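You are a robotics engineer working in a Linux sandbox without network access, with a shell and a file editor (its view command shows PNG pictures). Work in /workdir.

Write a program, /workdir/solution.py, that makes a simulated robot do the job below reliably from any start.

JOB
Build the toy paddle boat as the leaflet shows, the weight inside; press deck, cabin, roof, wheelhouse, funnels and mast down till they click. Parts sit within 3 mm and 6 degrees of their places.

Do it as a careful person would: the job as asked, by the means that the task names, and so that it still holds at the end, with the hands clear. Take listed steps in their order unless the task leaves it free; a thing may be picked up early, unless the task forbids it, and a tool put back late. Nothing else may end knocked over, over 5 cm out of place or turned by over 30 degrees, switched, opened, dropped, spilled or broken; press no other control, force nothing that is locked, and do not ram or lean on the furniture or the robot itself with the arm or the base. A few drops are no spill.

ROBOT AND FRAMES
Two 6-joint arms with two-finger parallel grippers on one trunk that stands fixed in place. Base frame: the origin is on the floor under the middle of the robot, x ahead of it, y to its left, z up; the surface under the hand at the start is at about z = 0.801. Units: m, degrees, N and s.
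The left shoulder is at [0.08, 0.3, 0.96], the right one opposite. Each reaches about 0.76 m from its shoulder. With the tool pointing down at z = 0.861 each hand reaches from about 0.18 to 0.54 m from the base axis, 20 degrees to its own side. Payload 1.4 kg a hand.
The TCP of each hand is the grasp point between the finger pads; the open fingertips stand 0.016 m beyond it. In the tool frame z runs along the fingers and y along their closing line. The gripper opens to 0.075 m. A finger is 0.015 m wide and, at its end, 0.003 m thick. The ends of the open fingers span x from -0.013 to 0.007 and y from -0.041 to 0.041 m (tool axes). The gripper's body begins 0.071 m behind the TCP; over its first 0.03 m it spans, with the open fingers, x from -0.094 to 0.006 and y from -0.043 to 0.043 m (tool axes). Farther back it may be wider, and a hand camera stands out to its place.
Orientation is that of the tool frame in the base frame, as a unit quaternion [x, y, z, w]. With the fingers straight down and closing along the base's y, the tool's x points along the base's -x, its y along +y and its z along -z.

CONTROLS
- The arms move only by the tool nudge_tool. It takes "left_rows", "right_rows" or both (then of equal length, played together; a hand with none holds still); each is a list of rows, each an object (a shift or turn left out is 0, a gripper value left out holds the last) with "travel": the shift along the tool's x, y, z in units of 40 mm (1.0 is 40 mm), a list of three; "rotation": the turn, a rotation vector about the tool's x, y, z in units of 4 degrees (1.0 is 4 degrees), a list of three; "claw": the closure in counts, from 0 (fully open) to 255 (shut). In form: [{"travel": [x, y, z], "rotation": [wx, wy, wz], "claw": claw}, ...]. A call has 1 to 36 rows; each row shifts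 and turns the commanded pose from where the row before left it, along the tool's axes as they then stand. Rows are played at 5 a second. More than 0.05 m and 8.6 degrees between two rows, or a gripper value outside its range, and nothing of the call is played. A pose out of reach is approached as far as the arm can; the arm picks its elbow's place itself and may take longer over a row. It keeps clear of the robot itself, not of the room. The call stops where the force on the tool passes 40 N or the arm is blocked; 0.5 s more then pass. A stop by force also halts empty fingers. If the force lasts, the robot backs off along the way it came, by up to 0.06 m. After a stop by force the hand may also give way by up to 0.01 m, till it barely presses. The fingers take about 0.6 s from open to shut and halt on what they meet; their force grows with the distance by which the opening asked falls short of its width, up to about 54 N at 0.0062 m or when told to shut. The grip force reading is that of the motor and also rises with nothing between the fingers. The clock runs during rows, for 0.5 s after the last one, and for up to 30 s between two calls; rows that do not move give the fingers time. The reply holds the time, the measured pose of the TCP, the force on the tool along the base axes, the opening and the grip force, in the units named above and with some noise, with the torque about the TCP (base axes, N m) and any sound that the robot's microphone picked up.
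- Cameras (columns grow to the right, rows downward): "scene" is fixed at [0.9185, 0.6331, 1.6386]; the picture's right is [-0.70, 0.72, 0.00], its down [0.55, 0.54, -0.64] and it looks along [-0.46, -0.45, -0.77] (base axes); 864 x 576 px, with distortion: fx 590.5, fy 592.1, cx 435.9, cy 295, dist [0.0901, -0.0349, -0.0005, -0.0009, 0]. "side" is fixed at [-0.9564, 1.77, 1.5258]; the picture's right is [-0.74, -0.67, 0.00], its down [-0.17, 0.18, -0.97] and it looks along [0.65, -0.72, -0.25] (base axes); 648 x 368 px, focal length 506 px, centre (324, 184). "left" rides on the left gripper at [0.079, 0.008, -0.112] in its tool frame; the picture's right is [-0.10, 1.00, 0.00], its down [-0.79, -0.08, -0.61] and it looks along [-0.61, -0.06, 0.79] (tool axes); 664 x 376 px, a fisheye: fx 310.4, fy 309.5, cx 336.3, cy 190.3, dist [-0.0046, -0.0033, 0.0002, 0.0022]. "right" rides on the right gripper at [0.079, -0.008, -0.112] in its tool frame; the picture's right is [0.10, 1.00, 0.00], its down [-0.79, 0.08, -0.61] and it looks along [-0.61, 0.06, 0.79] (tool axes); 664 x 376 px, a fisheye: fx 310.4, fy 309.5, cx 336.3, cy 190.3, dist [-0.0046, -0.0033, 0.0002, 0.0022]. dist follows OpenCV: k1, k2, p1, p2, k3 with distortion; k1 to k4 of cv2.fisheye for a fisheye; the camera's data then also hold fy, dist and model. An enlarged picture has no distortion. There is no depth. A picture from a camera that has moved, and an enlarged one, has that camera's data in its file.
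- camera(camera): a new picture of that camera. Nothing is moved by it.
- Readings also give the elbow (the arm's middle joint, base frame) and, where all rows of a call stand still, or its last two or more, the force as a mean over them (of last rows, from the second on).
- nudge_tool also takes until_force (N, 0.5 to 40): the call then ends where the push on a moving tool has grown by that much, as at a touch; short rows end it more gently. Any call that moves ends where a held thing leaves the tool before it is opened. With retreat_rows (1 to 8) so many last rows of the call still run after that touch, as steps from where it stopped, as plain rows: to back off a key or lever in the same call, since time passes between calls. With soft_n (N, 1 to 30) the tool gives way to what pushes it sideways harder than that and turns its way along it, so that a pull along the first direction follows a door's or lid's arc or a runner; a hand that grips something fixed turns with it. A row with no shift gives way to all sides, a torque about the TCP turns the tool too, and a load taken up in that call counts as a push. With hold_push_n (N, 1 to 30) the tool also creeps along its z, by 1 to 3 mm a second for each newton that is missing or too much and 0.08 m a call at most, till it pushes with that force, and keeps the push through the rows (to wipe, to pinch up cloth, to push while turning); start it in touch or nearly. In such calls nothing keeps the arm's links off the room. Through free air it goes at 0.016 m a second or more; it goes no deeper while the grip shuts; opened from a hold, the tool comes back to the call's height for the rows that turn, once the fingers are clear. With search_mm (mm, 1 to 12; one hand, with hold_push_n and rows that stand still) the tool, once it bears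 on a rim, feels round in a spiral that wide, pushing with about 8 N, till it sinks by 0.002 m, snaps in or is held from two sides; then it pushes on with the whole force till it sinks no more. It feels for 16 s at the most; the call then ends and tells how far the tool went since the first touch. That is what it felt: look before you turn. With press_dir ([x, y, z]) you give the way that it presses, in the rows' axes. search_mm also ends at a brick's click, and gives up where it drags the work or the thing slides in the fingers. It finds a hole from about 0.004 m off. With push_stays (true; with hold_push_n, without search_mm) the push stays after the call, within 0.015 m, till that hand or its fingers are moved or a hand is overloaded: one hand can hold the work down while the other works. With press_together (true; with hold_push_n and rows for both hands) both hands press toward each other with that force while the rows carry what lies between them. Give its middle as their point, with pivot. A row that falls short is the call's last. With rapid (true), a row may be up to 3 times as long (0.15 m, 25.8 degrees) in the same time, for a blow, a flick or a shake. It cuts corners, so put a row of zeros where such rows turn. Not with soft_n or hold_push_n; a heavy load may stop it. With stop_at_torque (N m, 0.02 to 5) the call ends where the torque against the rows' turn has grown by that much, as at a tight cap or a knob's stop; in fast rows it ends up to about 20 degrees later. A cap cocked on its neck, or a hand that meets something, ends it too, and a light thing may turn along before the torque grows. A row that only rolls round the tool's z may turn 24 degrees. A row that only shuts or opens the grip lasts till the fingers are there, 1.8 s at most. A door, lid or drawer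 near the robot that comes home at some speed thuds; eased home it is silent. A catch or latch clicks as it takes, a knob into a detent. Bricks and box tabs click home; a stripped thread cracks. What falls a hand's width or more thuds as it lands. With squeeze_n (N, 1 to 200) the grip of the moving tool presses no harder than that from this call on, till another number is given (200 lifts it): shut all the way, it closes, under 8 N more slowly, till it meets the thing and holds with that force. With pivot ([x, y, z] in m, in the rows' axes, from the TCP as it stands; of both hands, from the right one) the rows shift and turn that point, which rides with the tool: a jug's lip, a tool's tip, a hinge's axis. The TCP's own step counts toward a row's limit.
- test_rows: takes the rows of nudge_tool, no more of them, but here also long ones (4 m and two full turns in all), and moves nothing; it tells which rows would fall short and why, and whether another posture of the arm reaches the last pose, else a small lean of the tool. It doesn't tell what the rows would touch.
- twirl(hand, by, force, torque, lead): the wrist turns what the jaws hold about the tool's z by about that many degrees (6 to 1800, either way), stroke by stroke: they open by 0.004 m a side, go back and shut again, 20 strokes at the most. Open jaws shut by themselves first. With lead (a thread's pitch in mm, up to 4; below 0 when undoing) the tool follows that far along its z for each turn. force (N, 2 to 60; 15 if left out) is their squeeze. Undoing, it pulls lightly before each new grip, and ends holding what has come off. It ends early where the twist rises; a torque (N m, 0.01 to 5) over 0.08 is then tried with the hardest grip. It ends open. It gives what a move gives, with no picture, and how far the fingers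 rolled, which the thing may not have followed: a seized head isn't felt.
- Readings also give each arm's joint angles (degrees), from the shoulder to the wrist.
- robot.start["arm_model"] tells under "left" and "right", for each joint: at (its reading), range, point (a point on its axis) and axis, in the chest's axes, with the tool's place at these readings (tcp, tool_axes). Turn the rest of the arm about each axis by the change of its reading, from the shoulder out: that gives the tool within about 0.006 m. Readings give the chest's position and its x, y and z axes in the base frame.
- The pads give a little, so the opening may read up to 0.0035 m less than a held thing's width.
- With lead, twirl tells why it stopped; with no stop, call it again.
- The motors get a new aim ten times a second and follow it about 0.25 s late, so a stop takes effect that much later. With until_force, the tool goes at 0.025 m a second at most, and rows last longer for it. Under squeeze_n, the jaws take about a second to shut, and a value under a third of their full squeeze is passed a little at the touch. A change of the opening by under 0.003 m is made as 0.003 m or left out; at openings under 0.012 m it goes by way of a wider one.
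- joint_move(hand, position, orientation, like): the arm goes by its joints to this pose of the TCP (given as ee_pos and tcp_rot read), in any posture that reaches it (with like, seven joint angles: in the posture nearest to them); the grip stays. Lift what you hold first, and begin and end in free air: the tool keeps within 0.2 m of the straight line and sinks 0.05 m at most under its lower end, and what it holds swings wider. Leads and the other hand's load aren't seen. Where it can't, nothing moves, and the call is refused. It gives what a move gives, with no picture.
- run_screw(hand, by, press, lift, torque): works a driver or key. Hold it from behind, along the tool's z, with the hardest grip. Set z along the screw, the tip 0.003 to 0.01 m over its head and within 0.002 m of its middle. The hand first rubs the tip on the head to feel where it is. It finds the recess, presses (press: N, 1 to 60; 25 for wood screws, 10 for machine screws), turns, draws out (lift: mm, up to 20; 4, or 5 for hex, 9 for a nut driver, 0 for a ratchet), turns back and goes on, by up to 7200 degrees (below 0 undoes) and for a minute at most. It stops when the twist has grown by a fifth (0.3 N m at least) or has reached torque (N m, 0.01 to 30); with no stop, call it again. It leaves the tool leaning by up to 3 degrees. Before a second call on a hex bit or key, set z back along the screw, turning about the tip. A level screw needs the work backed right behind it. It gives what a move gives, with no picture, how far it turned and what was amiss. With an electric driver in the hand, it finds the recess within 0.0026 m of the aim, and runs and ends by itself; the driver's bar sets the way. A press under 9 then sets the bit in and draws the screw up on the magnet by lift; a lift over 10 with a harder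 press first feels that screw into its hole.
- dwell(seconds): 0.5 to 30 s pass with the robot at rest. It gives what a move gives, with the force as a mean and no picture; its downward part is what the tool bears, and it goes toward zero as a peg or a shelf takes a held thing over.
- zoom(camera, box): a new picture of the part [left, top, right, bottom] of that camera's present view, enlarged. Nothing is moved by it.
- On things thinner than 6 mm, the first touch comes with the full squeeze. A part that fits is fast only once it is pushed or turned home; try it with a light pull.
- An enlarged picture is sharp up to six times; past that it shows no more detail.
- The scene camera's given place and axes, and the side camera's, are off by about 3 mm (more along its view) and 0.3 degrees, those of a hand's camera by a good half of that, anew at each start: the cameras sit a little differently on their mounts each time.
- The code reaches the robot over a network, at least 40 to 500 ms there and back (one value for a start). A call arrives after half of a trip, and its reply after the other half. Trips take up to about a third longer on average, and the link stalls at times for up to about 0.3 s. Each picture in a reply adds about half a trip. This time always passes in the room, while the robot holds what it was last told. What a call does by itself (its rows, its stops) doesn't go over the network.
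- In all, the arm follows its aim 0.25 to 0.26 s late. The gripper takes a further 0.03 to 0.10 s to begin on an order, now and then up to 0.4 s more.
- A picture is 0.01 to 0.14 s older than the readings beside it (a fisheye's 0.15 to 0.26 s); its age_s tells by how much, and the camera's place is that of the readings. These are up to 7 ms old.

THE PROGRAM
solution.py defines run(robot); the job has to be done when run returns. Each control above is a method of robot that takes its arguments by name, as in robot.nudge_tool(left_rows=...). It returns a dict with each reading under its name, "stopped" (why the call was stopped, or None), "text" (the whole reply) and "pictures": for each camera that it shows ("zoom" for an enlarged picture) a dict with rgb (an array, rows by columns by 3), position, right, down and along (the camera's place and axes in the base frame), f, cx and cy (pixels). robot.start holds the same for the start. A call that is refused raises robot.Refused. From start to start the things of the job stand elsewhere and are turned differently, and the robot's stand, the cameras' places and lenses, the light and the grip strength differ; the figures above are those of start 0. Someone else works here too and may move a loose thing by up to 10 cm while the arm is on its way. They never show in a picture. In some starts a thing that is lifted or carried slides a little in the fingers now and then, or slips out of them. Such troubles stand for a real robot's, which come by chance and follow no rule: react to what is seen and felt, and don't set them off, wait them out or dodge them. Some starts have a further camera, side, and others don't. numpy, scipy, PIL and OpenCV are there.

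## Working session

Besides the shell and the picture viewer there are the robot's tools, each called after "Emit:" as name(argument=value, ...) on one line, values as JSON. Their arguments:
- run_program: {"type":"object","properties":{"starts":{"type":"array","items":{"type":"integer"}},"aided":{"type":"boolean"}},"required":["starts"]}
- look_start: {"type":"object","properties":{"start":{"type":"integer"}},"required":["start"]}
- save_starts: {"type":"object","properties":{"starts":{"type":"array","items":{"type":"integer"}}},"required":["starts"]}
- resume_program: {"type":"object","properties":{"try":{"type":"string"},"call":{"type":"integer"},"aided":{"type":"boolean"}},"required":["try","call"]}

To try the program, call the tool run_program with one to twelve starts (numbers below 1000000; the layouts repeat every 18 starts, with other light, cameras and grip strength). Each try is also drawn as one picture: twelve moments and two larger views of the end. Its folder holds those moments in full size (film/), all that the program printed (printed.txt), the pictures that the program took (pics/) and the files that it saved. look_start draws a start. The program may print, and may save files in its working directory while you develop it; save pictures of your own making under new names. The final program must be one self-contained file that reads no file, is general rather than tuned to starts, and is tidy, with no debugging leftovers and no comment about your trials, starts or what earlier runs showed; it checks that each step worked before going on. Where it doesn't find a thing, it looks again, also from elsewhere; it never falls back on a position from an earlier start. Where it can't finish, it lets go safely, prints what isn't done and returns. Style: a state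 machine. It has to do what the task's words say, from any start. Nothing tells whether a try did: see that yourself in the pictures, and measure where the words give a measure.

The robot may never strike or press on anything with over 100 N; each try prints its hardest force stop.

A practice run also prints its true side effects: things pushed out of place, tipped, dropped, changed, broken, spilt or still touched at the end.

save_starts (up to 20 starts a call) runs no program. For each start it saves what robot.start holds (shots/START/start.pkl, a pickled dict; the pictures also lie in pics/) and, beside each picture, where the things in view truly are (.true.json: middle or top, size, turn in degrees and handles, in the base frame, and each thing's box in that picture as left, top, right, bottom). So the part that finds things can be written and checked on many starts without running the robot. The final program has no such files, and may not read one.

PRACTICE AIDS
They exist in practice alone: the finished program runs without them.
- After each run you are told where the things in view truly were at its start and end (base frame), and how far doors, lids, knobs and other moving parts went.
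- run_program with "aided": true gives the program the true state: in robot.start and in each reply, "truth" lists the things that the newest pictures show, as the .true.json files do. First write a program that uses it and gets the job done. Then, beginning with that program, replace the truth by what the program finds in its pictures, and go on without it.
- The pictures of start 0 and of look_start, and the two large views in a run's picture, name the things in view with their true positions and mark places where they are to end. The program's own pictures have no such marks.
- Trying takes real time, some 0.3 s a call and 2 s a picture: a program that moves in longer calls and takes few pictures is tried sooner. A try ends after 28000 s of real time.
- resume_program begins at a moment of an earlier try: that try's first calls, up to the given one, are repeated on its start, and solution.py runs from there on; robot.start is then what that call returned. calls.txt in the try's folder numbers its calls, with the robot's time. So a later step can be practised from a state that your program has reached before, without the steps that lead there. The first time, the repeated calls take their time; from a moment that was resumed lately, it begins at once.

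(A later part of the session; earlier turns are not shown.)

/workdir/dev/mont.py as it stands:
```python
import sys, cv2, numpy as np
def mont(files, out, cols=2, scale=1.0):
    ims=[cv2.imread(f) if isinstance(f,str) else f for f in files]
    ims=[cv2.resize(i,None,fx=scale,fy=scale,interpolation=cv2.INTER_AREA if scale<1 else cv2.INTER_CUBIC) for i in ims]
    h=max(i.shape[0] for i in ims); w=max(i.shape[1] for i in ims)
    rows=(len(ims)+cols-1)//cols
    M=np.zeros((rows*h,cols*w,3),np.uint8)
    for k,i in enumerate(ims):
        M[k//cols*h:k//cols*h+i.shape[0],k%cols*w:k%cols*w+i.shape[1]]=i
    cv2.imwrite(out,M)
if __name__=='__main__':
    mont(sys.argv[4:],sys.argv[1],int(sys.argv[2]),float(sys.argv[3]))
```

```bash
cd /workdir && ls -R runs/002_start4 | head -60; head -c 600 runs/002_start4/printed.txt; cat runs/002_start4/calls.txt; python3 dev/mont.py v/a.png 2 1 runs/002_start4/pics/00[2-7]*.png;  python3 dev/mont.py v/b.png 2 1 runs/002_start4/pics/00[189]*zoom*.png runs/002_start4/pics/010*.png
```

```text
runs/002_start4:
calls.txt
film
film.png
pics
printed.txt
solution.py

runs/002_start4/film:
00_0s.png
01_0s.png
02_0s.png
03_5s.png
04_5s.png
05_5s.png
06_5s.png
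07_5s.png
08_5s.png
09_6s.png
10_6s.png
11_6s.png

runs/002_start4/pics:
000_left.json
000_left.png
000_right.json
000_right.png
000_scene.json
000_scene.png
000_side.json
000_side.png
001_zoom.json
001_zoom.png
002_zoom.json
002_zoom.png
003_zoom.json
003_zoom.png
004_zoom.json
004_zoom.png
005_zoom.json
005_zoom.png
006_zoom.json
006_zoom.png
007_zoom.json
007_zoom.png
008_zoom.json
008_zoom.png
009_zoom.json
009_zoom.png
011_zoom.json
011_zoom.png
/workdir/runs/002_start4 3.13.15 (main, Aug  5 2026, 12:25:43) [GCC 15.3.0] ['Refused', 'start']
[{"name": "boat hull", "centre": [0.415, -0.04, 0.839], "size": [0.22, 0.084, 0.055], "yaw": -88.0, "tilt": 0, "foot_top_z": [0.812, 0.867]}, {"name": "metal weight", "centre": [0.356, 0.322, 0.823], "size": [0.04, 0.02, 0.022], "yaw": -172.0, "tilt": 0, "foot_top_z": [0.812, 0.834]}, {"name": "paddle wheel", "centre": [0.347, 0.182, 0.834], "size": [0.044, 0.074, 0.044], "yaw": -83.0, "tilt": 4, "foot_top_z": [0.81, 0.857]}, {"name": "green flag", "centre": [0.304, 0.119, 0.82], "size": [0.033, 0.1 0.2 s zoom
2 0.9 s zoom
3 1.5 s zoom
4 2.1 s zoom
5 2.7 s zoom
6 3.3 s zoom
7 3.9 s zoom
8 4.5 s zoom
9 5.1 s zoom
10 5.7 s zoom[ WARN:0@0.065] global loadsave.cpp:275 findDecoder imread_('runs/002_start4/pics/010*.png'): can't open/read file: check file path/integrity
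Traceback (most recent call last):
  File "/workdir/dev/mont.py", line 12, in <module>
    mont(sys.argv[4:],sys.argv[1],int(sys.argv[2]),float(sys.argv[3]))
    ~~~~^^^^^^^^^^^^^^^^^^^^^^^^^^^^^^^^^^^^^^^^^^^^^^^^^^^^^^^^^^^^^^
  File "/workdir/dev/mont.py", line 4, in mont
    ims=[cv2.resize(i,None,fx=scale,fy=scale,interpolation=cv2.INTER_AREA if scale<1 else cv2.INTER_CUBIC) for i in ims]
         ~~~~~~~~~~^^^^^^^^^^^^^^^^^^^^^^^^^^^^^^^^^^^^^^^^^^^^^^^^^^^^^^^^^^^^^^^^^^^^^^^^^^^^^^^^^^^^^^^
cv2.error: OpenCV(4.12.0) /io/opencv/modules/imgproc/src/resize.cpp:4208: error: (-215:Assertion failed) !ssize.empty() in function 'resize'
```

View /workdir/v/a.png

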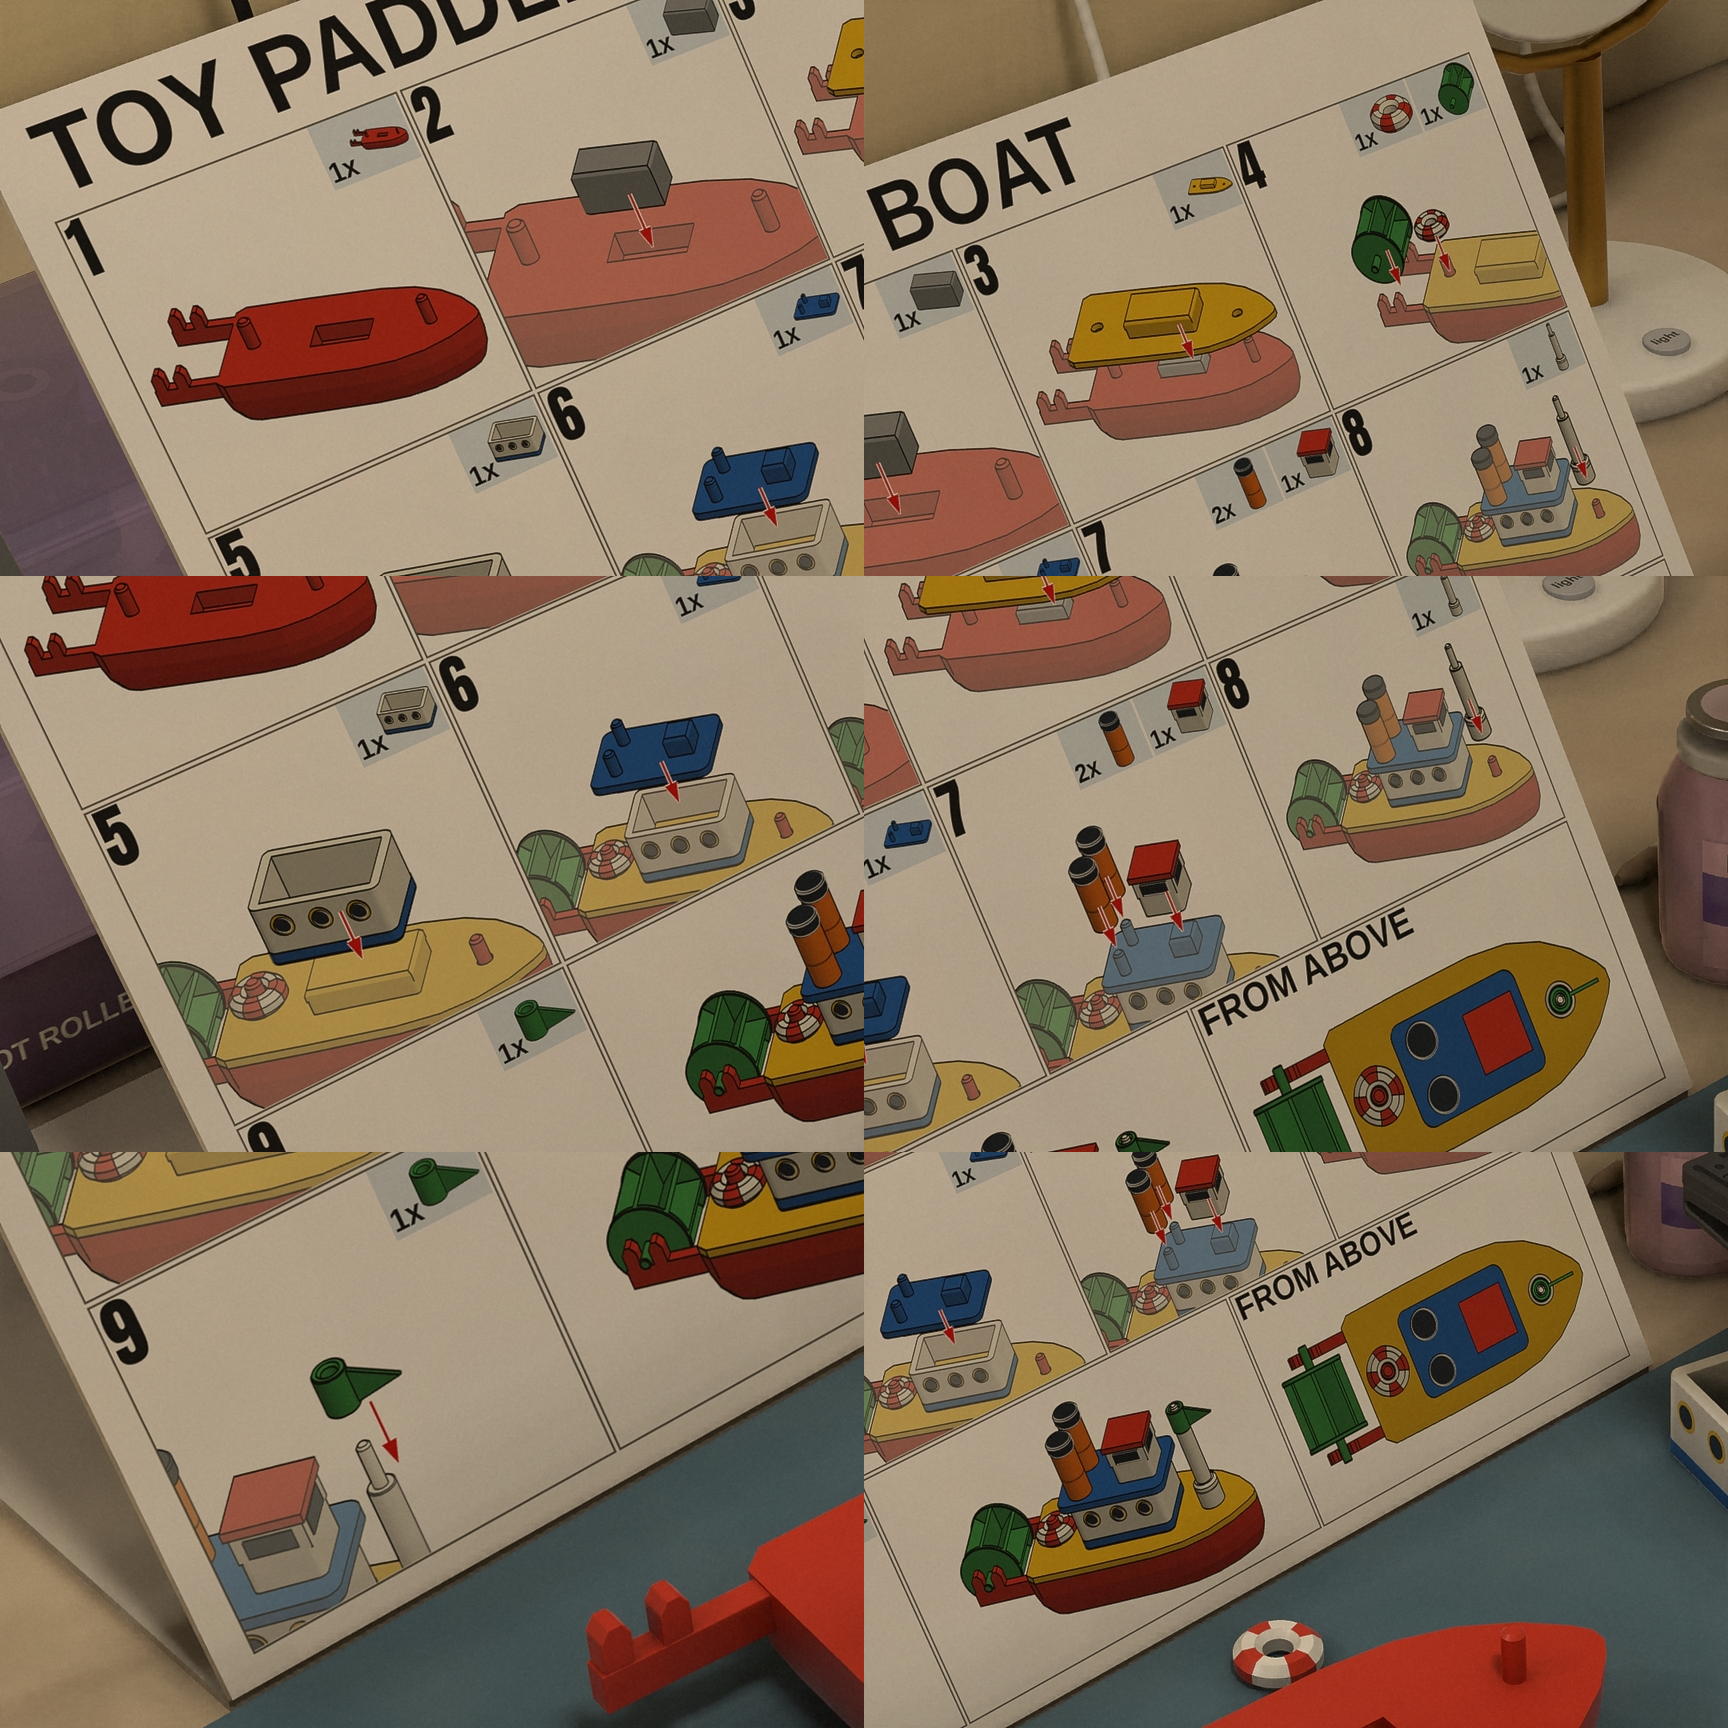

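View /workdir/v/b.png

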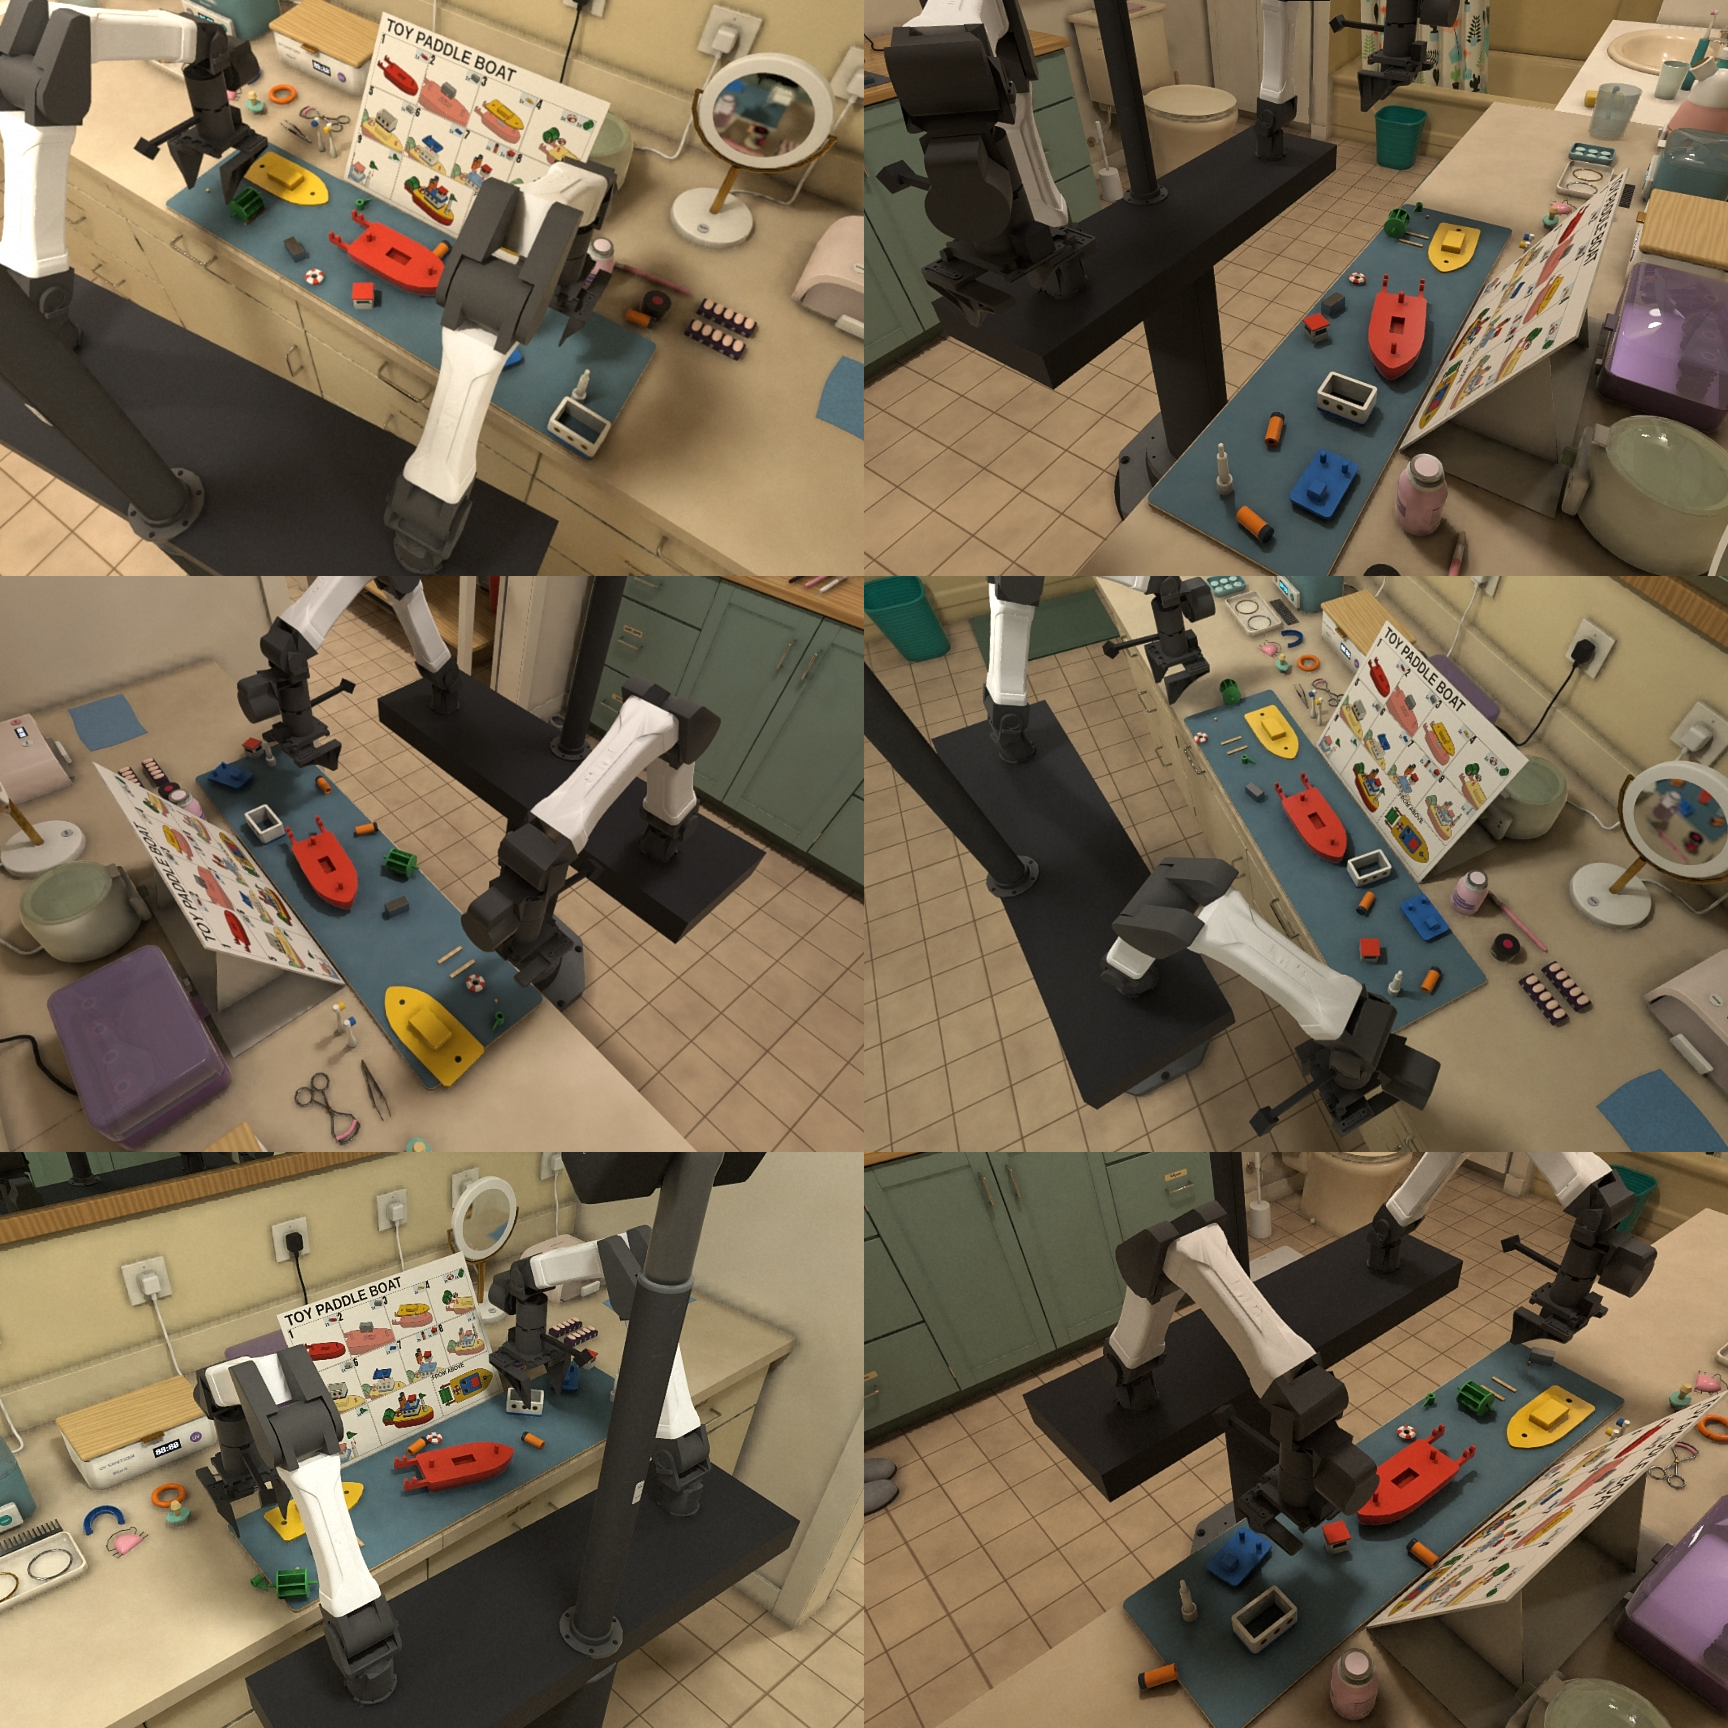

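```bash
cd /workdir && python3 dev/mont.py v/b.png 2 1 runs/002_start4/pics/00[89]*zoom*.png runs/002_start4/pics/011*.png runs/002_start4/pics/000_right.png
```

```text
(no output)
```

View /workdir/v/b.png

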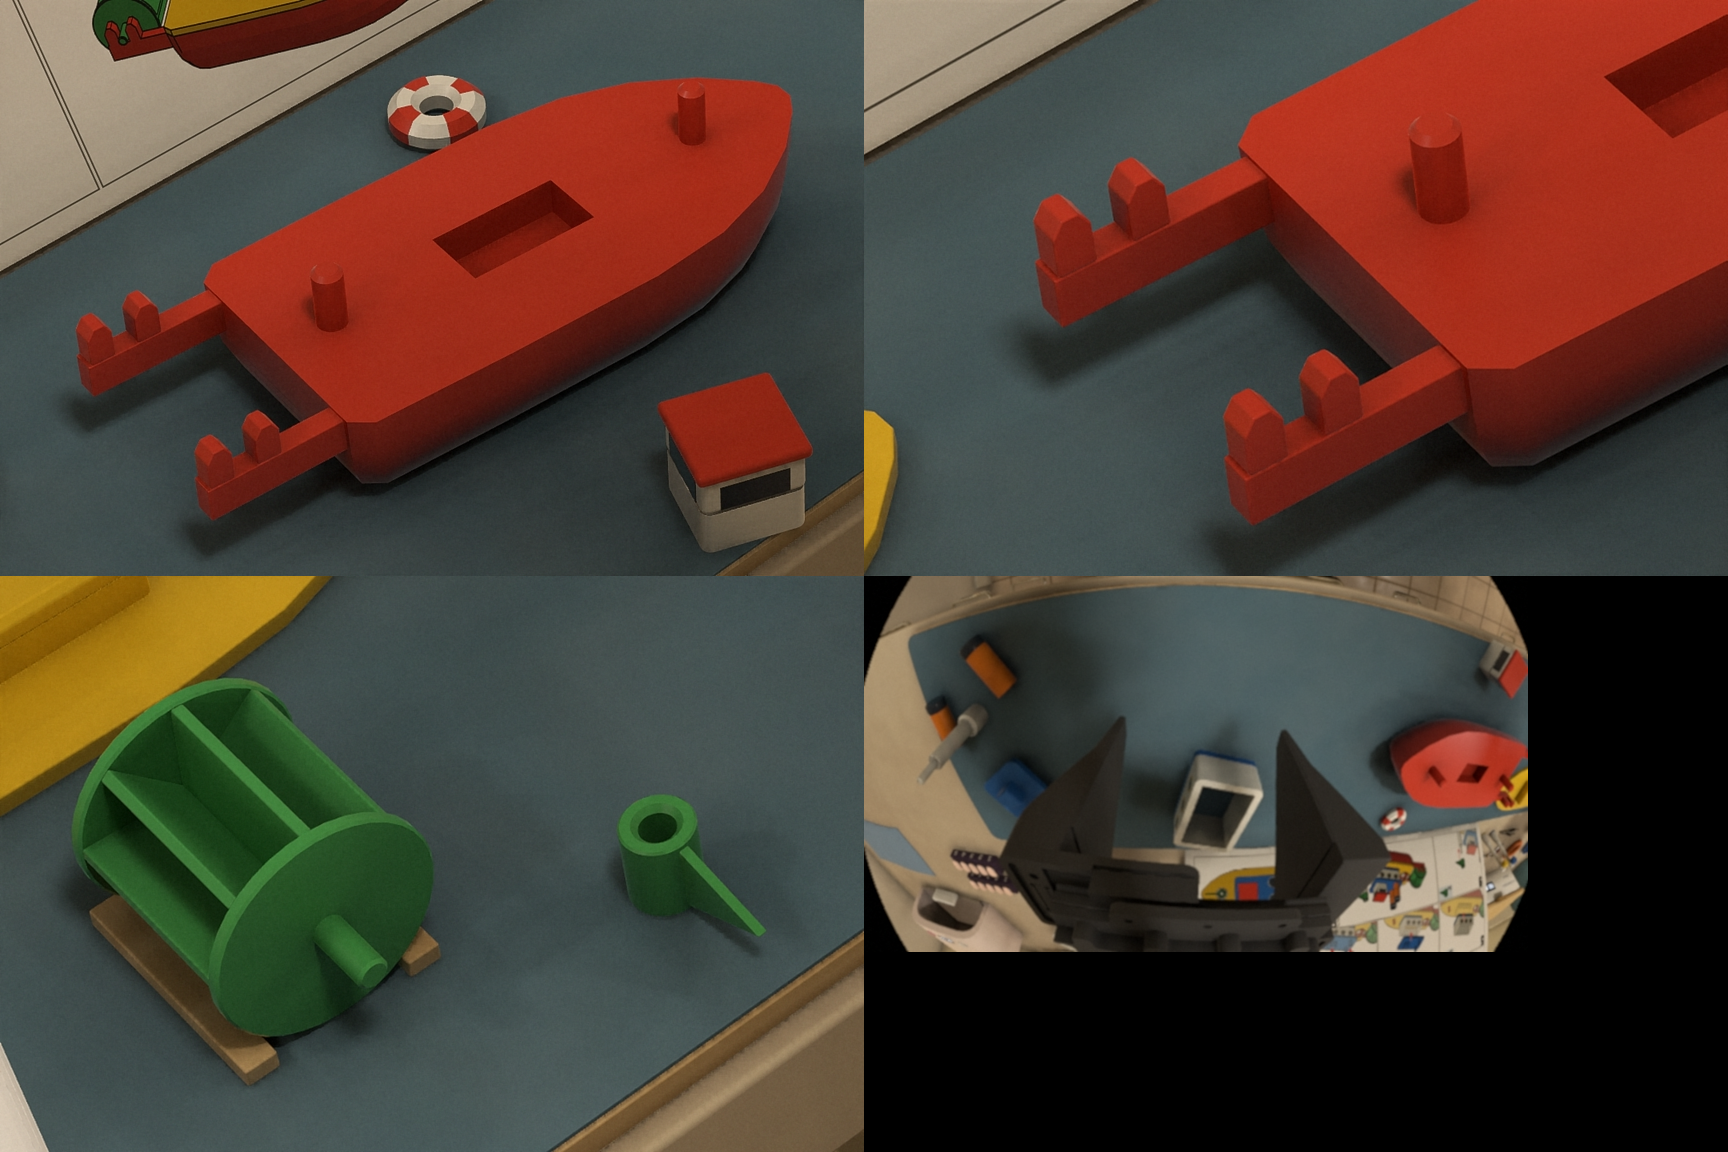

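View /workdir/runs/002_start4/film.png

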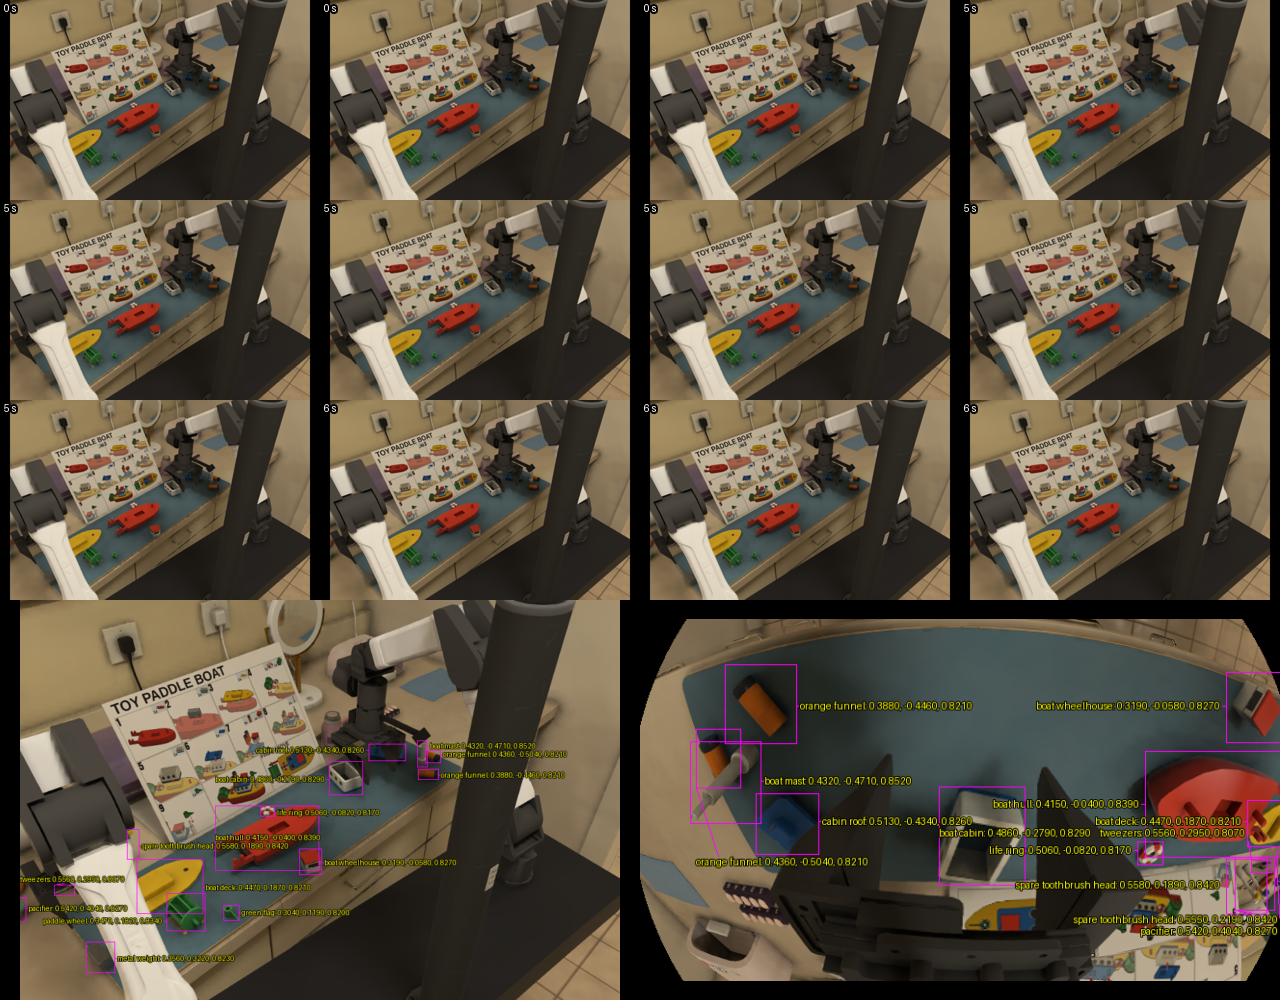

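```bash
cd /workdir && cat > solution.py <<'EOF'
import numpy as np, json, os, sys, time
from scipy.spatial.transform import Rotation as Rot
def show(tag,r,h='left'):
    R=Rot.from_quat(r[h+'_tcp_rot'])*Rot.from_quat([0,1,0,0]).inv()
    print(tag,'t',r.get('clock'),np.round(np.array(r[h+'_ee_pos'])*1000,1),R.as_rotvec(degrees=True).round(1),r[h+'_force'],r[h+'_joint angles'],r['stopped'])
def run(robot):
    show('start',robot.start)
    def go(tag,rows,**k):
        t=time.time(); r=robot.nudge_tool(left_rows=rows,**k); show('%s %.1fs'%(tag,time.time()-t),r); return r
    r=go('zero',[{}])
    print(r['text']); t=time.time(); print({k:type(v) for k,v in r['pictures'].items()},type(r['pictures']),type(r), time.time()-t)
    for c in r['pictures']:
        t=time.time(); print(c,r['pictures'][c]['rgb'].shape,time.time()-t)
    go('zero',[{}]); go('zero',[{}]*5)
    go('up80',[{'travel':[0,0,-1]}]*2)
    go('zero',[{}]); go('zero',[{}]*5)
    for i in range(6): go('x+1',[{'travel':[-1/40,0,0]}])
    for i in range(6): go('y+1',[{'travel':[0,1/40,0]}])
    for i in range(8): go('y-1',[{'travel':[0,-1/40,0]}])
    for i in range(6): go('z-1',[{'travel':[0,0,1/40]}])
    t=time.time(); r=robot.dwell(seconds=1); print(time.time()-t, r['text'])
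    t=time.time(); r=robot.dwell(seconds=10); print(time.time()-t)
    t=time.time(); r=robot.joint_move(hand='left',position=[0.35,0.2,0.95],orientation=[0,1,0,0]); show('jm %.1f'%(time.time()-t),r); print(r['text'])
    t=time.time(); r=robot.joint_move(hand='left',position=[0.351,0.2,0.95],orientation=[0,1,0,0]); show('jm %.1f'%(time.time()-t),r)
    go('zero',[{}])
    t=time.time(); r=robot.test_rows(left_rows=[{'travel':[-1,0,0]}]*8); print(time.time()-t,r)
    t=time.time(); r=robot.zoom(camera='left',box=[200,60,500,260]); print(time.time()-t,r['text'],{k:(v if k!='rgb' else v.shape) for k,v in r['pictures']['zoom'].items()})
    t=time.time(); r=robot.zoom(camera='left',box=[0,0,664,376]); print(time.time()-t,r['text'],{k:(v if k!='rgb' else v.shape) for k,v in r['pictures']['zoom'].items()})
    t=time.time(); r=robot.zoom(camera='left',box=[500,100,600,200]); print(time.time()-t,r['text'],{k:(v if k!='rgb' else v.shape) for k,v in r['pictures']['zoom'].items()})
    t=time.time(); r=robot.camera(camera='left'); print(time.time()-t,r['text'],{k:(v if k!='rgb' else v.shape) for k,v in r['pictures']['left'].items()})
EOF
```

```text
(no output)
```

Emit:
run_program(starts=[4])

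```text
start 4: the program ran to its end; ended at 57 s after 42 calls; force stops 0; side effects: none; picture: runs/004_start4/film.png
truly, at the start (base frame, m): boat hull middle [0.415, -0.04, 0.839], turned -88.0 degrees; metal weight middle [0.356, 0.322, 0.823], turned -172.0 degrees; paddle wheel middle [0.347, 0.182, 0.834], turned -83.0 degrees; green flag middle [0.304, 0.119, 0.82], turned -169.0 degrees; life ring middle [0.506, -0.082, 0.817], turned 93.0 degrees; boat deck middle [0.447, 0.187, 0.821], turned -83.0 degrees; boat cabin middle [0.486, -0.279, 0.829], turned 172.0 degrees; cabin roof middle [0.513, -0.434, 0.826], turned -140.0 degrees; boat wheelhouse middle [0.319, -0.058, 0.827], turned 75.0 degrees; orange funnel middle [0.388, -0.446, 0.821], turned 37.0 degrees; orange funnel middle [0.436, -0.504, 0.821], turned 11.0 degrees; boat mast middle [0.432, -0.471, 0.852], turned -83.0 degrees; tweezers middle [0.556, 0.295, 0.807], turned -3.0 degrees; spare toothbrush head middle [0.555, 0.219, 0.842], turned -83.0 degrees; pacifier middle [0.542, 0.404, 0.827], turned -83.0 degrees; spare toothbrush head middle [0.558, 0.189, 0.842], turned -83.0 degrees
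truly, at the end (base frame, m): boat hull middle [0.415, -0.04, 0.839], turned -88.0 degrees; metal weight middle [0.356, 0.322, 0.823], turned -172.0 degrees; paddle wheel middle [0.347, 0.182, 0.834], turned -83.0 degrees; green flag middle [0.304, 0.119, 0.82], turned -169.0 degrees; life ring middle [0.506, -0.082, 0.817], turned 93.0 degrees; boat deck middle [0.447, 0.187, 0.821], turned -83.0 degrees; boat cabin middle [0.486, -0.279, 0.829], turned 172.0 degrees; cabin roof middle [0.513, -0.434, 0.826], turned -140.0 degrees; boat wheelhouse middle [0.319, -0.058, 0.827], turned 75.0 degrees; orange funnel middle [0.388, -0.446, 0.821], turned 37.0 degrees; orange funnel middle [0.436, -0.504, 0.821], turned 11.0 degrees; boat mast middle [0.432, -0.471, 0.852], turned -83.0 degrees; boat work board middle [0.426, -0.099, 0.812], turned -83.0 degrees; spare toothbrush head middle [0.555, 0.219, 0.842], turned -83.0 degrees; spare toothbrush head middle [0.558, 0.189, 0.842], turned -83.0 degrees; dabber dish middle [0.636, -0.361, 0.894], slid to -0.0 (shut 0.0, open 0.004)
truly, parts that move: dabber dish slides from 0 (shut) to 4 (open) mm: -0 at the start, -0 to -0 on the way, -0 at the end
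_force: 0.0
left_joint angles: [16.7, 17.5, 0.0, 91.4, 71.5, 89.6, 16.6]
left_elbow: [0.155, 0.2711, 1.212]
right_ee_pos: [0.3982, -0.3024, 0.8834]
right_tcp_rot: [-0.001, 1.0, -0.004, 0.001]
right_force: [0.6, 0.7, 0.6]
right_moment: [0.03, 0.02, -0.01]
right_width: 0.075
right_finger_force: 0.1
right_joint angles: [-0.1, 27.0, 0.0, 93.2, 59.7, 90.5, -0.2]
right_elbow: [0.1999, -0.3, 1.1952]
chest position: [0.0001, 0.0, 0.9599]
chest axes: [[1.0, 0.0, 0.0], [0.0, 1.0, 0.0], [0.0, 0.0, 1.0]]
jm 0.7 t 52.8 [349.7 199.1 949.4] [-0.3  0.6 -0.2] [1.2, -0.3, -1.0] [16.6, 17.6, 0.0, 91.3, 71.6, 89.5, 16.5] None
zero 0.7s t 53.9 [349.7 199.1 949.4] [-0.3  0.6 -0.2] [0.5, -0.2, 0.4] [16.6, 17.6, 0.0, 91.3, 71.6, 89.5, 16.5] None
0.2947850227355957 {'stopped': None, 'text': 'left hand would fall short: row 3, 4, 5, 6, 7, 8 (row 3: joint 4 at its end (1 is at the shoulder); short by 0.005 m and 0.0 degrees; no clear posture reaches the last pose from here)', 'left hand would fall short': 'row 3, 4, 5, 6, 7, 8 (row 3: joint 4 at its end (1 is at the shoulder); short by 0.005 m and 0.0 degrees; no clear posture reaches the last pose from here)', 'pictures': {}}
0.9538707733154297 1.89 times; it has an f, cx and cy of its own {'position': array([0.2717, 0.2081, 1.0635]), 'right': array([ 0.1017,  0.9948, -0.0069]), 'down': array([ 0.7935, -0.077 ,  0.6037]), 'along': array([ 0.6001, -0.0668, -0.7972]), 'f': 586.7, 'cx': 295.5, 'cy': 404.2, 'age_s': 0.246, 'rgb': (664, 664, 3)}
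1.051039218902588 0.50 times; it has an f, cx and cy of its own {'position': array([0.2717, 0.2081, 1.0635]), 'right': array([ 0.1017,  0.9948, -0.0069]), 'down': array([ 0.7935, -0.077 ,  0.6037]), 'along': array([ 0.6001, -0.0668, -0.7972]), 'f': 154.8, 'cx': 331.8, 'cy': 331.8, 'age_s': 0.255, 'rgb': (664, 664, 3)}
0.8787360191345215 3.48 times; it has an f, cx and cy of its own {'position': array([0.2717, 0.2081, 1.0635]), 'right': array([ 0.1017,  0.9948, -0.0069]), 'down': array([ 0.7935, -0.077 ,  0.6037]), 'along': array([ 0.6001, -0.0668, -0.7972]), 'f': 1080.1, 'cx': -630.4, 'cy': 531.1, 'age_s': 0.246, 'rgb': (664, 664, 3)}
1.0643322467803955 taken {'position': array([0.2717, 0.2081, 1.0635]), 'right': array([ 0.1017,  0.9948, -0.0069]), 'down': array([ 0.7935, -0.077 ,  0.6037]), 'along': array([ 0.6001, -0.0668, -0.7972]), 'f': 310.4, 'cx': 336.3, 'cy': 190.3, 'fy': 309.5, 'dist': array([-0.0046, -0.0033,  0.0002,  0.0022]), 'model': 'fisheye', 'age_s': 0.248, 'rgb': (376, 664, 3)}
```

```bash
cd /workdir; d=$(ls -d runs/* | tail -1); cat $d/printed.txt; ls $d/pics | tr '\n' ' '
```

```text
start t 0.0 [400.6 300.6 882.1] [-0.3 -0.6  0.1] [0.5, 0.9, 0.0] [-0.2, 27.1, 0.0, 93.3, 59.0, 89.6, -0.2] None
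zero 0.6s t 0.9 [400.7 300.8 882.1] [-0.3 -0.7  0.1] [-0.1, 1.2, 1.1] [-0.3, 27.1, 0.0, 93.3, 59.0, 89.6, -0.2] None
clock: 0.9
left_ee_pos: [0.4007, 0.3008, 0.8821]
left_tcp_rot: [-0.001, 1.0, -0.003, 0.006]
left_force: [-0.1, 1.2, 1.1]
left_mean force: [0.22, 0.17, -0.07]
left_moment: [-0.01, 0.01, -0.01]
left_width: 0.075
left_finger_force: 0.2
left_joint angles: [-0.3, 27.1, 0.0, 93.3, 59.0, 89.6, -0.2]
left_elbow: [0.1998, 0.301, 1.1951]
right_ee_pos: [0.3981, -0.3021, 0.8834]
right_tcp_rot: [-0.001, 1.0, -0.004, 0.001]
right_force: [-0.1, -0.1, 0.1]
right_mean force: [-0.24, -0.07, -0.14]
right_moment: [-0.02, -0.01, 0.0]
right_width: 0.075
right_finger_force: 0.1
right_joint angles: [-0.1, 27.0, 0.0, 93.2, 59.7, 90.5, -0.2]
right_elbow: [0.1999, -0.3, 1.1952]
left joints allow a turn about the tool's z of: [120.0, -120.0]
chest position: [0.0001, 0.0, 0.9599]
chest axes: [[1.0, 0.0, 0.0], [0.0, 1.0, 0.0], [0.0, 0.0, 1.0]]
{} <class 'dict'> <class 'dict'> 1.9073486328125e-06
zero 0.7s t 2.0 [400.7 300.8 882.1] [-0.3 -0.7  0.1] [-0.5, -0.1, 0.5] [-0.3, 27.1, 0.0, 93.3, 59.0, 89.6, -0.2] None
zero 1.1s t 4.0 [400.7 300.8 882.1] [-0.3 -0.7  0.1] [0.3, 0.0, 0.6] [-0.3, 27.1, 0.0, 93.3, 59.0, 89.6, -0.2] None
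up80 0.8s t 5.3 [400.1 299.9 959.8] [-0.3 -0.2  0. ] [-4.1, 0.5, -2.4] [-0.1, 24.8, 0.0, 78.8, 76.2, 89.6, -0.1] None
zero 0.9s t 6.4 [400.5 300.3 960.4] [-0.3 -0.3  0. ] [1.1, -0.6, 0.0] [-0.2, 24.8, 0.0, 78.7, 76.2, 89.6, -0.2] None
zero 1.1s t 8.3 [400.5 300.3 960.4] [-0.3 -0.3  0. ] [0.3, 0.8, -0.8] [-0.2, 24.8, 0.0, 78.7, 76.2, 89.6, -0.2] None
x+1 0.7s t 9.5 [400.7 300.4 960.5] [-0.3 -0.3  0. ] [-1.4, 0.4, 0.2] [-0.2, 24.8, 0.0, 78.6, 76.1, 89.6, -0.2] None
x+1 0.7s t 10.7 [401.9 300.6 961.8] [-0.5 -0.7  0.1] [-0.4, -0.8, 0.0] [-0.3, 24.8, 0.0, 78.3, 76.2, 89.6, -0.2] None
x+1 0.9s t 11.8 [403.2 300.6 962.5] [-0.5 -0.9  0.1] [-0.7, -0.4, 0.1] [-0.3, 24.9, 0.0, 77.9, 76.3, 89.6, -0.2] None
x+1 0.6s t 12.9 [403.9 300.8 963. ] [-0.5 -0.9  0.1] [-2.3, -0.5, -0.7] [-0.2, 25.0, 0.0, 77.6, 76.4, 89.6, -0.2] None
x+1 0.6s t 14.0 [404.5 300.2 962.8] [-0.5 -0.8  0. ] [1.5, 0.2, 0.7] [-0.2, 25.3, 0.0, 77.3, 76.6, 89.6, -0.2] None
x+1 0.6s t 15.1 [405.5 300.5 962.4] [-0.5 -0.9  0.1] [-1.1, -0.3, -0.7] [-0.2, 25.5, 0.0, 77.0, 76.6, 89.6, -0.2] None
y+1 0.7s t 16.2 [405.9 302.1 962.9] [-0.3 -1.   0.2] [0.5, 0.6, 0.0] [-0.5, 25.5, 0.0, 77.0, 76.5, 89.6, -0.3] None
y+1 1.0s t 17.3 [405.3 302.6 963.3] [-0.3 -0.8  0.2] [-2.2, -0.6, -0.1] [-0.5, 25.5, 0.0, 77.0, 76.7, 89.6, -0.4] None
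y+1 0.7s t 18.5 [405.2 303.3 963.1] [-0.3 -0.8  0.2] [-3.8, -0.8, -0.6] [-0.7, 25.5, 0.0, 76.9, 76.8, 89.6, -0.5] None
y+1 0.7s t 19.6 [405.5 303.  963.2] [-0.3 -0.9  0.2] [-0.8, 0.5, -0.4] [-0.6, 25.5, 0.0, 77.0, 76.7, 89.6, -0.5] None
y+1 0.7s t 20.7 [405.6 305.4 963.5] [-0.3 -1.   0.2] [1.1, -0.2, 0.4] [-0.9, 25.4, 0.0, 77.0, 76.6, 89.6, -0.8] None
y+1 0.8s t 21.9 [405.3 306.3 963.1] [-0.3 -0.8  0.2] [-1.6, 0.2, 0.0] [-1.1, 25.5, 0.0, 77.0, 76.7, 89.6, -0.9] None
y-1 1.0s t 23.1 [405.  305.8 963.3] [-0.3 -0.8  0.1] [-0.3, -0.2, 0.4] [-1.0, 25.5, 0.0, 76.9, 76.8, 89.6, -0.9] None
y-1 0.7s t 24.2 [405.1 305.2 963. ] [-0.2 -0.8  0. ] [-0.8, 0.8, -0.4] [-0.9, 25.5, 0.0, 77.0, 76.7, 89.6, -0.9] None
y-1 0.7s t 25.2 [405.2 304.5 963.4] [-0.2 -0.8  0. ] [0.1, -0.4, -0.3] [-0.8, 25.5, 0.0, 76.8, 76.8, 89.6, -0.8] None
y-1 0.7s t 26.4 [405.3 304.1 963.3] [-0.5 -0.8  0. ] [-0.3, -0.5, 0.4] [-0.8, 25.5, 0.0, 76.8, 76.8, 89.6, -0.8] None
y-1 0.7s t 27.5 [405.3 303.4 963.3] [-0.5 -0.8  0. ] [-1.9, 0.1, -1.1] [-0.6, 25.5, 0.0, 76.8, 76.8, 89.6, -0.7] None
y-1 1.1s t 28.6 [405.5 302.2 963.4] [-0.5 -0.9  0. ] [0.1, 0.4, -0.4] [-0.5, 25.5, 0.0, 76.8, 76.8, 89.6, -0.5] None
y-1 0.7s t 29.7 [405.4 301.  963.6] [-0.5 -0.8  0. ] [0.1, 0.3, 0.0] [-0.3, 25.5, 0.0, 76.8, 76.8, 89.6, -0.3] None
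y-1 0.7s t 30.8 [405.5 300.  963.5] [-0.5 -0.8  0. ] [0.4, 0.2, -0.6] [-0.1, 25.5, 0.0, 76.8, 76.8, 89.6, -0.1] None
z-1 0.7s t 31.9 [405.7 299.8 963.3] [-0.5 -0.9  0. ] [-0.2, 1.7, -0.4] [-0.1, 25.5, 0.0, 76.8, 76.7, 89.6, -0.1] None
z-1 0.7s t 33.0 [405.4 299.9 962.7] [-0.5 -0.8  0. ] [0.2, 0.4, 0.5] [-0.2, 25.5, 0.0, 77.0, 76.6, 89.6, -0.2] None
z-1 1.0s t 34.2 [405.3 299.4 961.9] [-0.5 -0.8  0. ] [0.0, 0.4, -0.1] [-0.1, 25.5, 0.0, 77.2, 76.5, 89.6, -0.1] None
z-1 0.7s t 35.3 [405.  299.7 960.3] [-0.5 -0.7  0. ] [0.4, 1.0, 1.3] [-0.1, 25.5, 0.0, 77.5, 76.2, 89.6, -0.1] None
z-1 0.7s t 36.4 [405.5 299.7 959.8] [-0.5 -0.8  0.1] [-0.1, 0.5, -0.1] [-0.1, 25.6, 0.0, 77.6, 76.0, 89.6, -0.1] None
z-1 0.8s t 37.5 [406.1 299.5 958.3] [-0.5 -0.9  0. ] [0.2, -0.5, 1.6] [-0.1, 25.6, 0.0, 77.9, 75.6, 89.6, 0.0] None
1.1799049377441406 clock: 39.5
left_ee_pos: [0.4057, 0.2999, 0.9586]
left_tcp_rot: [-0.001, 1.0, -0.004, 0.008]
left_force: [0.8, 0.1, 1.0]
left_mean force: [0.19, 0.35, 0.32]
left_moment: [0.0, 0.03, 0.02]
left_width: 0.075
left_finger_force: 0.1
left_joint angles: [-0.2, 25.6, 0.0, 77.9, 75.7, 89.6, -0.1]
left_elbow: [0.1939, 0.3001, 1.1979]
right_ee_pos: [0.3981, -0.3021, 0.8834]
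right_tcp_rot: [-0.001, 1.0, -0.004, 0.001]
right_force: [-0.2, -0.7, 0.4]
right_mean force: [-0.09, -0.01, 0.07]
right_moment: [0.0, -0.02, -0.02]
right_width: 0.075
right_finger_force: 0.1
right_joint angles: [-0.1, 27.0, 0.0, 93.2, 59.7, 90.5, -0.2]
right_elbow: [0.1999, -0.3, 1.1952]
chest position: [0.0001, 0.0, 0.9599]
chest axes: [[1.0, 0.0, 0.0], [0.0, 1.0, 0.0], [0.0, 0.0, 1.0]]
6.507575273513794
jm 1.3 t 51.7 [350.2 198.7 949.5] [-0.3  0.5 -0.1] [2.8, -0.5, 0.3] [16.7, 17.5, 0.0, 91.4, 71.5, 89.6, 16.6] None
clock: 51.7
left_ee_pos: [0.3502, 0.1987, 0.9495]
left_tcp_rot: [0.001, 1.0, -0.003, -0.004]
left_force: [2.8, -0.5, 0.3]
left_moment: [-0.01, 0.05, -0.06]
left_width: 0.075
left_finger_force: 0.0
left_joint angles: [16.7, 17.5, 0.0, 91.4, 71.5, 89.6, 16.6]
left_elbow: [0.155, 0.2711, 1.212]
right_ee_pos: [0.3982, -0.3024, 0.8834]
right_tcp_rot: [-0.001, 1.0, -0.004, 0.001]
right_force: [0.6, 0.7, 0.6]
right_moment: [0.03, 0.02, -0.01]
right_width: 0.075
right_finger_force: 0.1
right_joint angles: [-0.1, 27.0, 0.0, 93.2, 59.7, 90.5, -0.2]
right_elbow: [0.1999, -0.3, 1.1952]
chest position: [0.0001, 0.0, 0.9599]
chest axes: [[1.0, 0.0, 0.0], [0.0, 1.0, 0.0], [0.0, 0.0, 1.0]]
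jm 0.7 t 52.8 [349.7 199.1 949.4] [-0.3  0.6 -0.2] [1.2, -0.3, -1.0] [16.6, 17.6, 0.0, 91.3, 71.6, 89.5, 16.5] None
zero 0.7s t 53.9 [349.7 199.1 949.4] [-0.3  0.6 -0.2] [0.5, -0.2, 0.4] [16.6, 17.6, 0.0, 91.3, 71.6, 89.5, 16.5] None
0.2947850227355957 {'stopped': None, 'text': 'left hand would fall short: row 3, 4, 5, 6, 7, 8 (row 3: joint 4 at its end (1 is at the shoulder); short by 0.005 m and 0.0 degrees; no clear posture reaches the last pose from here)', 'left hand would fall short': 'row 3, 4, 5, 6, 7, 8 (row 3: joint 4 at its end (1 is at the shoulder); short by 0.005 m and 0.0 degrees; no clear posture reaches the last pose from here)', 'pictures': {}}
0.9538707733154297 1.89 times; it has an f, cx and cy of its own {'position': array([0.2717, 0.2081, 1.0635]), 'right': array([ 0.1017,  0.9948, -0.0069]), 'down': array([ 0.7935, -0.077 ,  0.6037]), 'along': array([ 0.6001, -0.0668, -0.7972]), 'f': 586.7, 'cx': 295.5, 'cy': 404.2, 'age_s': 0.246, 'rgb': (664, 664, 3)}
1.051039218902588 0.50 times; it has an f, cx and cy of its own {'position': array([0.2717, 0.2081, 1.0635]), 'right': array([ 0.1017,  0.9948, -0.0069]), 'down': array([ 0.7935, -0.077 ,  0.6037]), 'along': array([ 0.6001, -0.0668, -0.7972]), 'f': 154.8, 'cx': 331.8, 'cy': 331.8, 'age_s': 0.255, 'rgb': (664, 664, 3)}
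0.8787360191345215 3.48 times; it has an f, cx and cy of its own {'position': array([0.2717, 0.2081, 1.0635]), 'right': array([ 0.1017,  0.9948, -0.0069]), 'down': array([ 0.7935, -0.077 ,  0.6037]), 'along': array([ 0.6001, -0.0668, -0.7972]), 'f': 1080.1, 'cx': -630.4, 'cy': 531.1, 'age_s': 0.246, 'rgb': (664, 664, 3)}
1.0643322467803955 taken {'position': array([0.2717, 0.2081, 1.0635]), 'right': array([ 0.1017,  0.9948, -0.0069]), 'down': array([ 0.7935, -0.077 ,  0.6037]), 'along': array([ 0.6001, -0.0668, -0.7972]), 'f': 310.4, 'cx': 336.3, 'cy': 190.3, 'fy': 309.5, 'dist': array([-0.0046, -0.0033,  0.0002,  0.0022]), 'model': 'fisheye', 'age_s': 0.248, 'rgb': (376, 664, 3)}
000_left.json 000_left.png 000_right.json 000_right.png 000_scene.json 000_scene.png 000_side.json 000_side.png 047_zoom.json 047_zoom.png 048_zoom.json 048_zoom.png 049_zoom.json 049_zoom.png 051_left.json 051_left.png 
```

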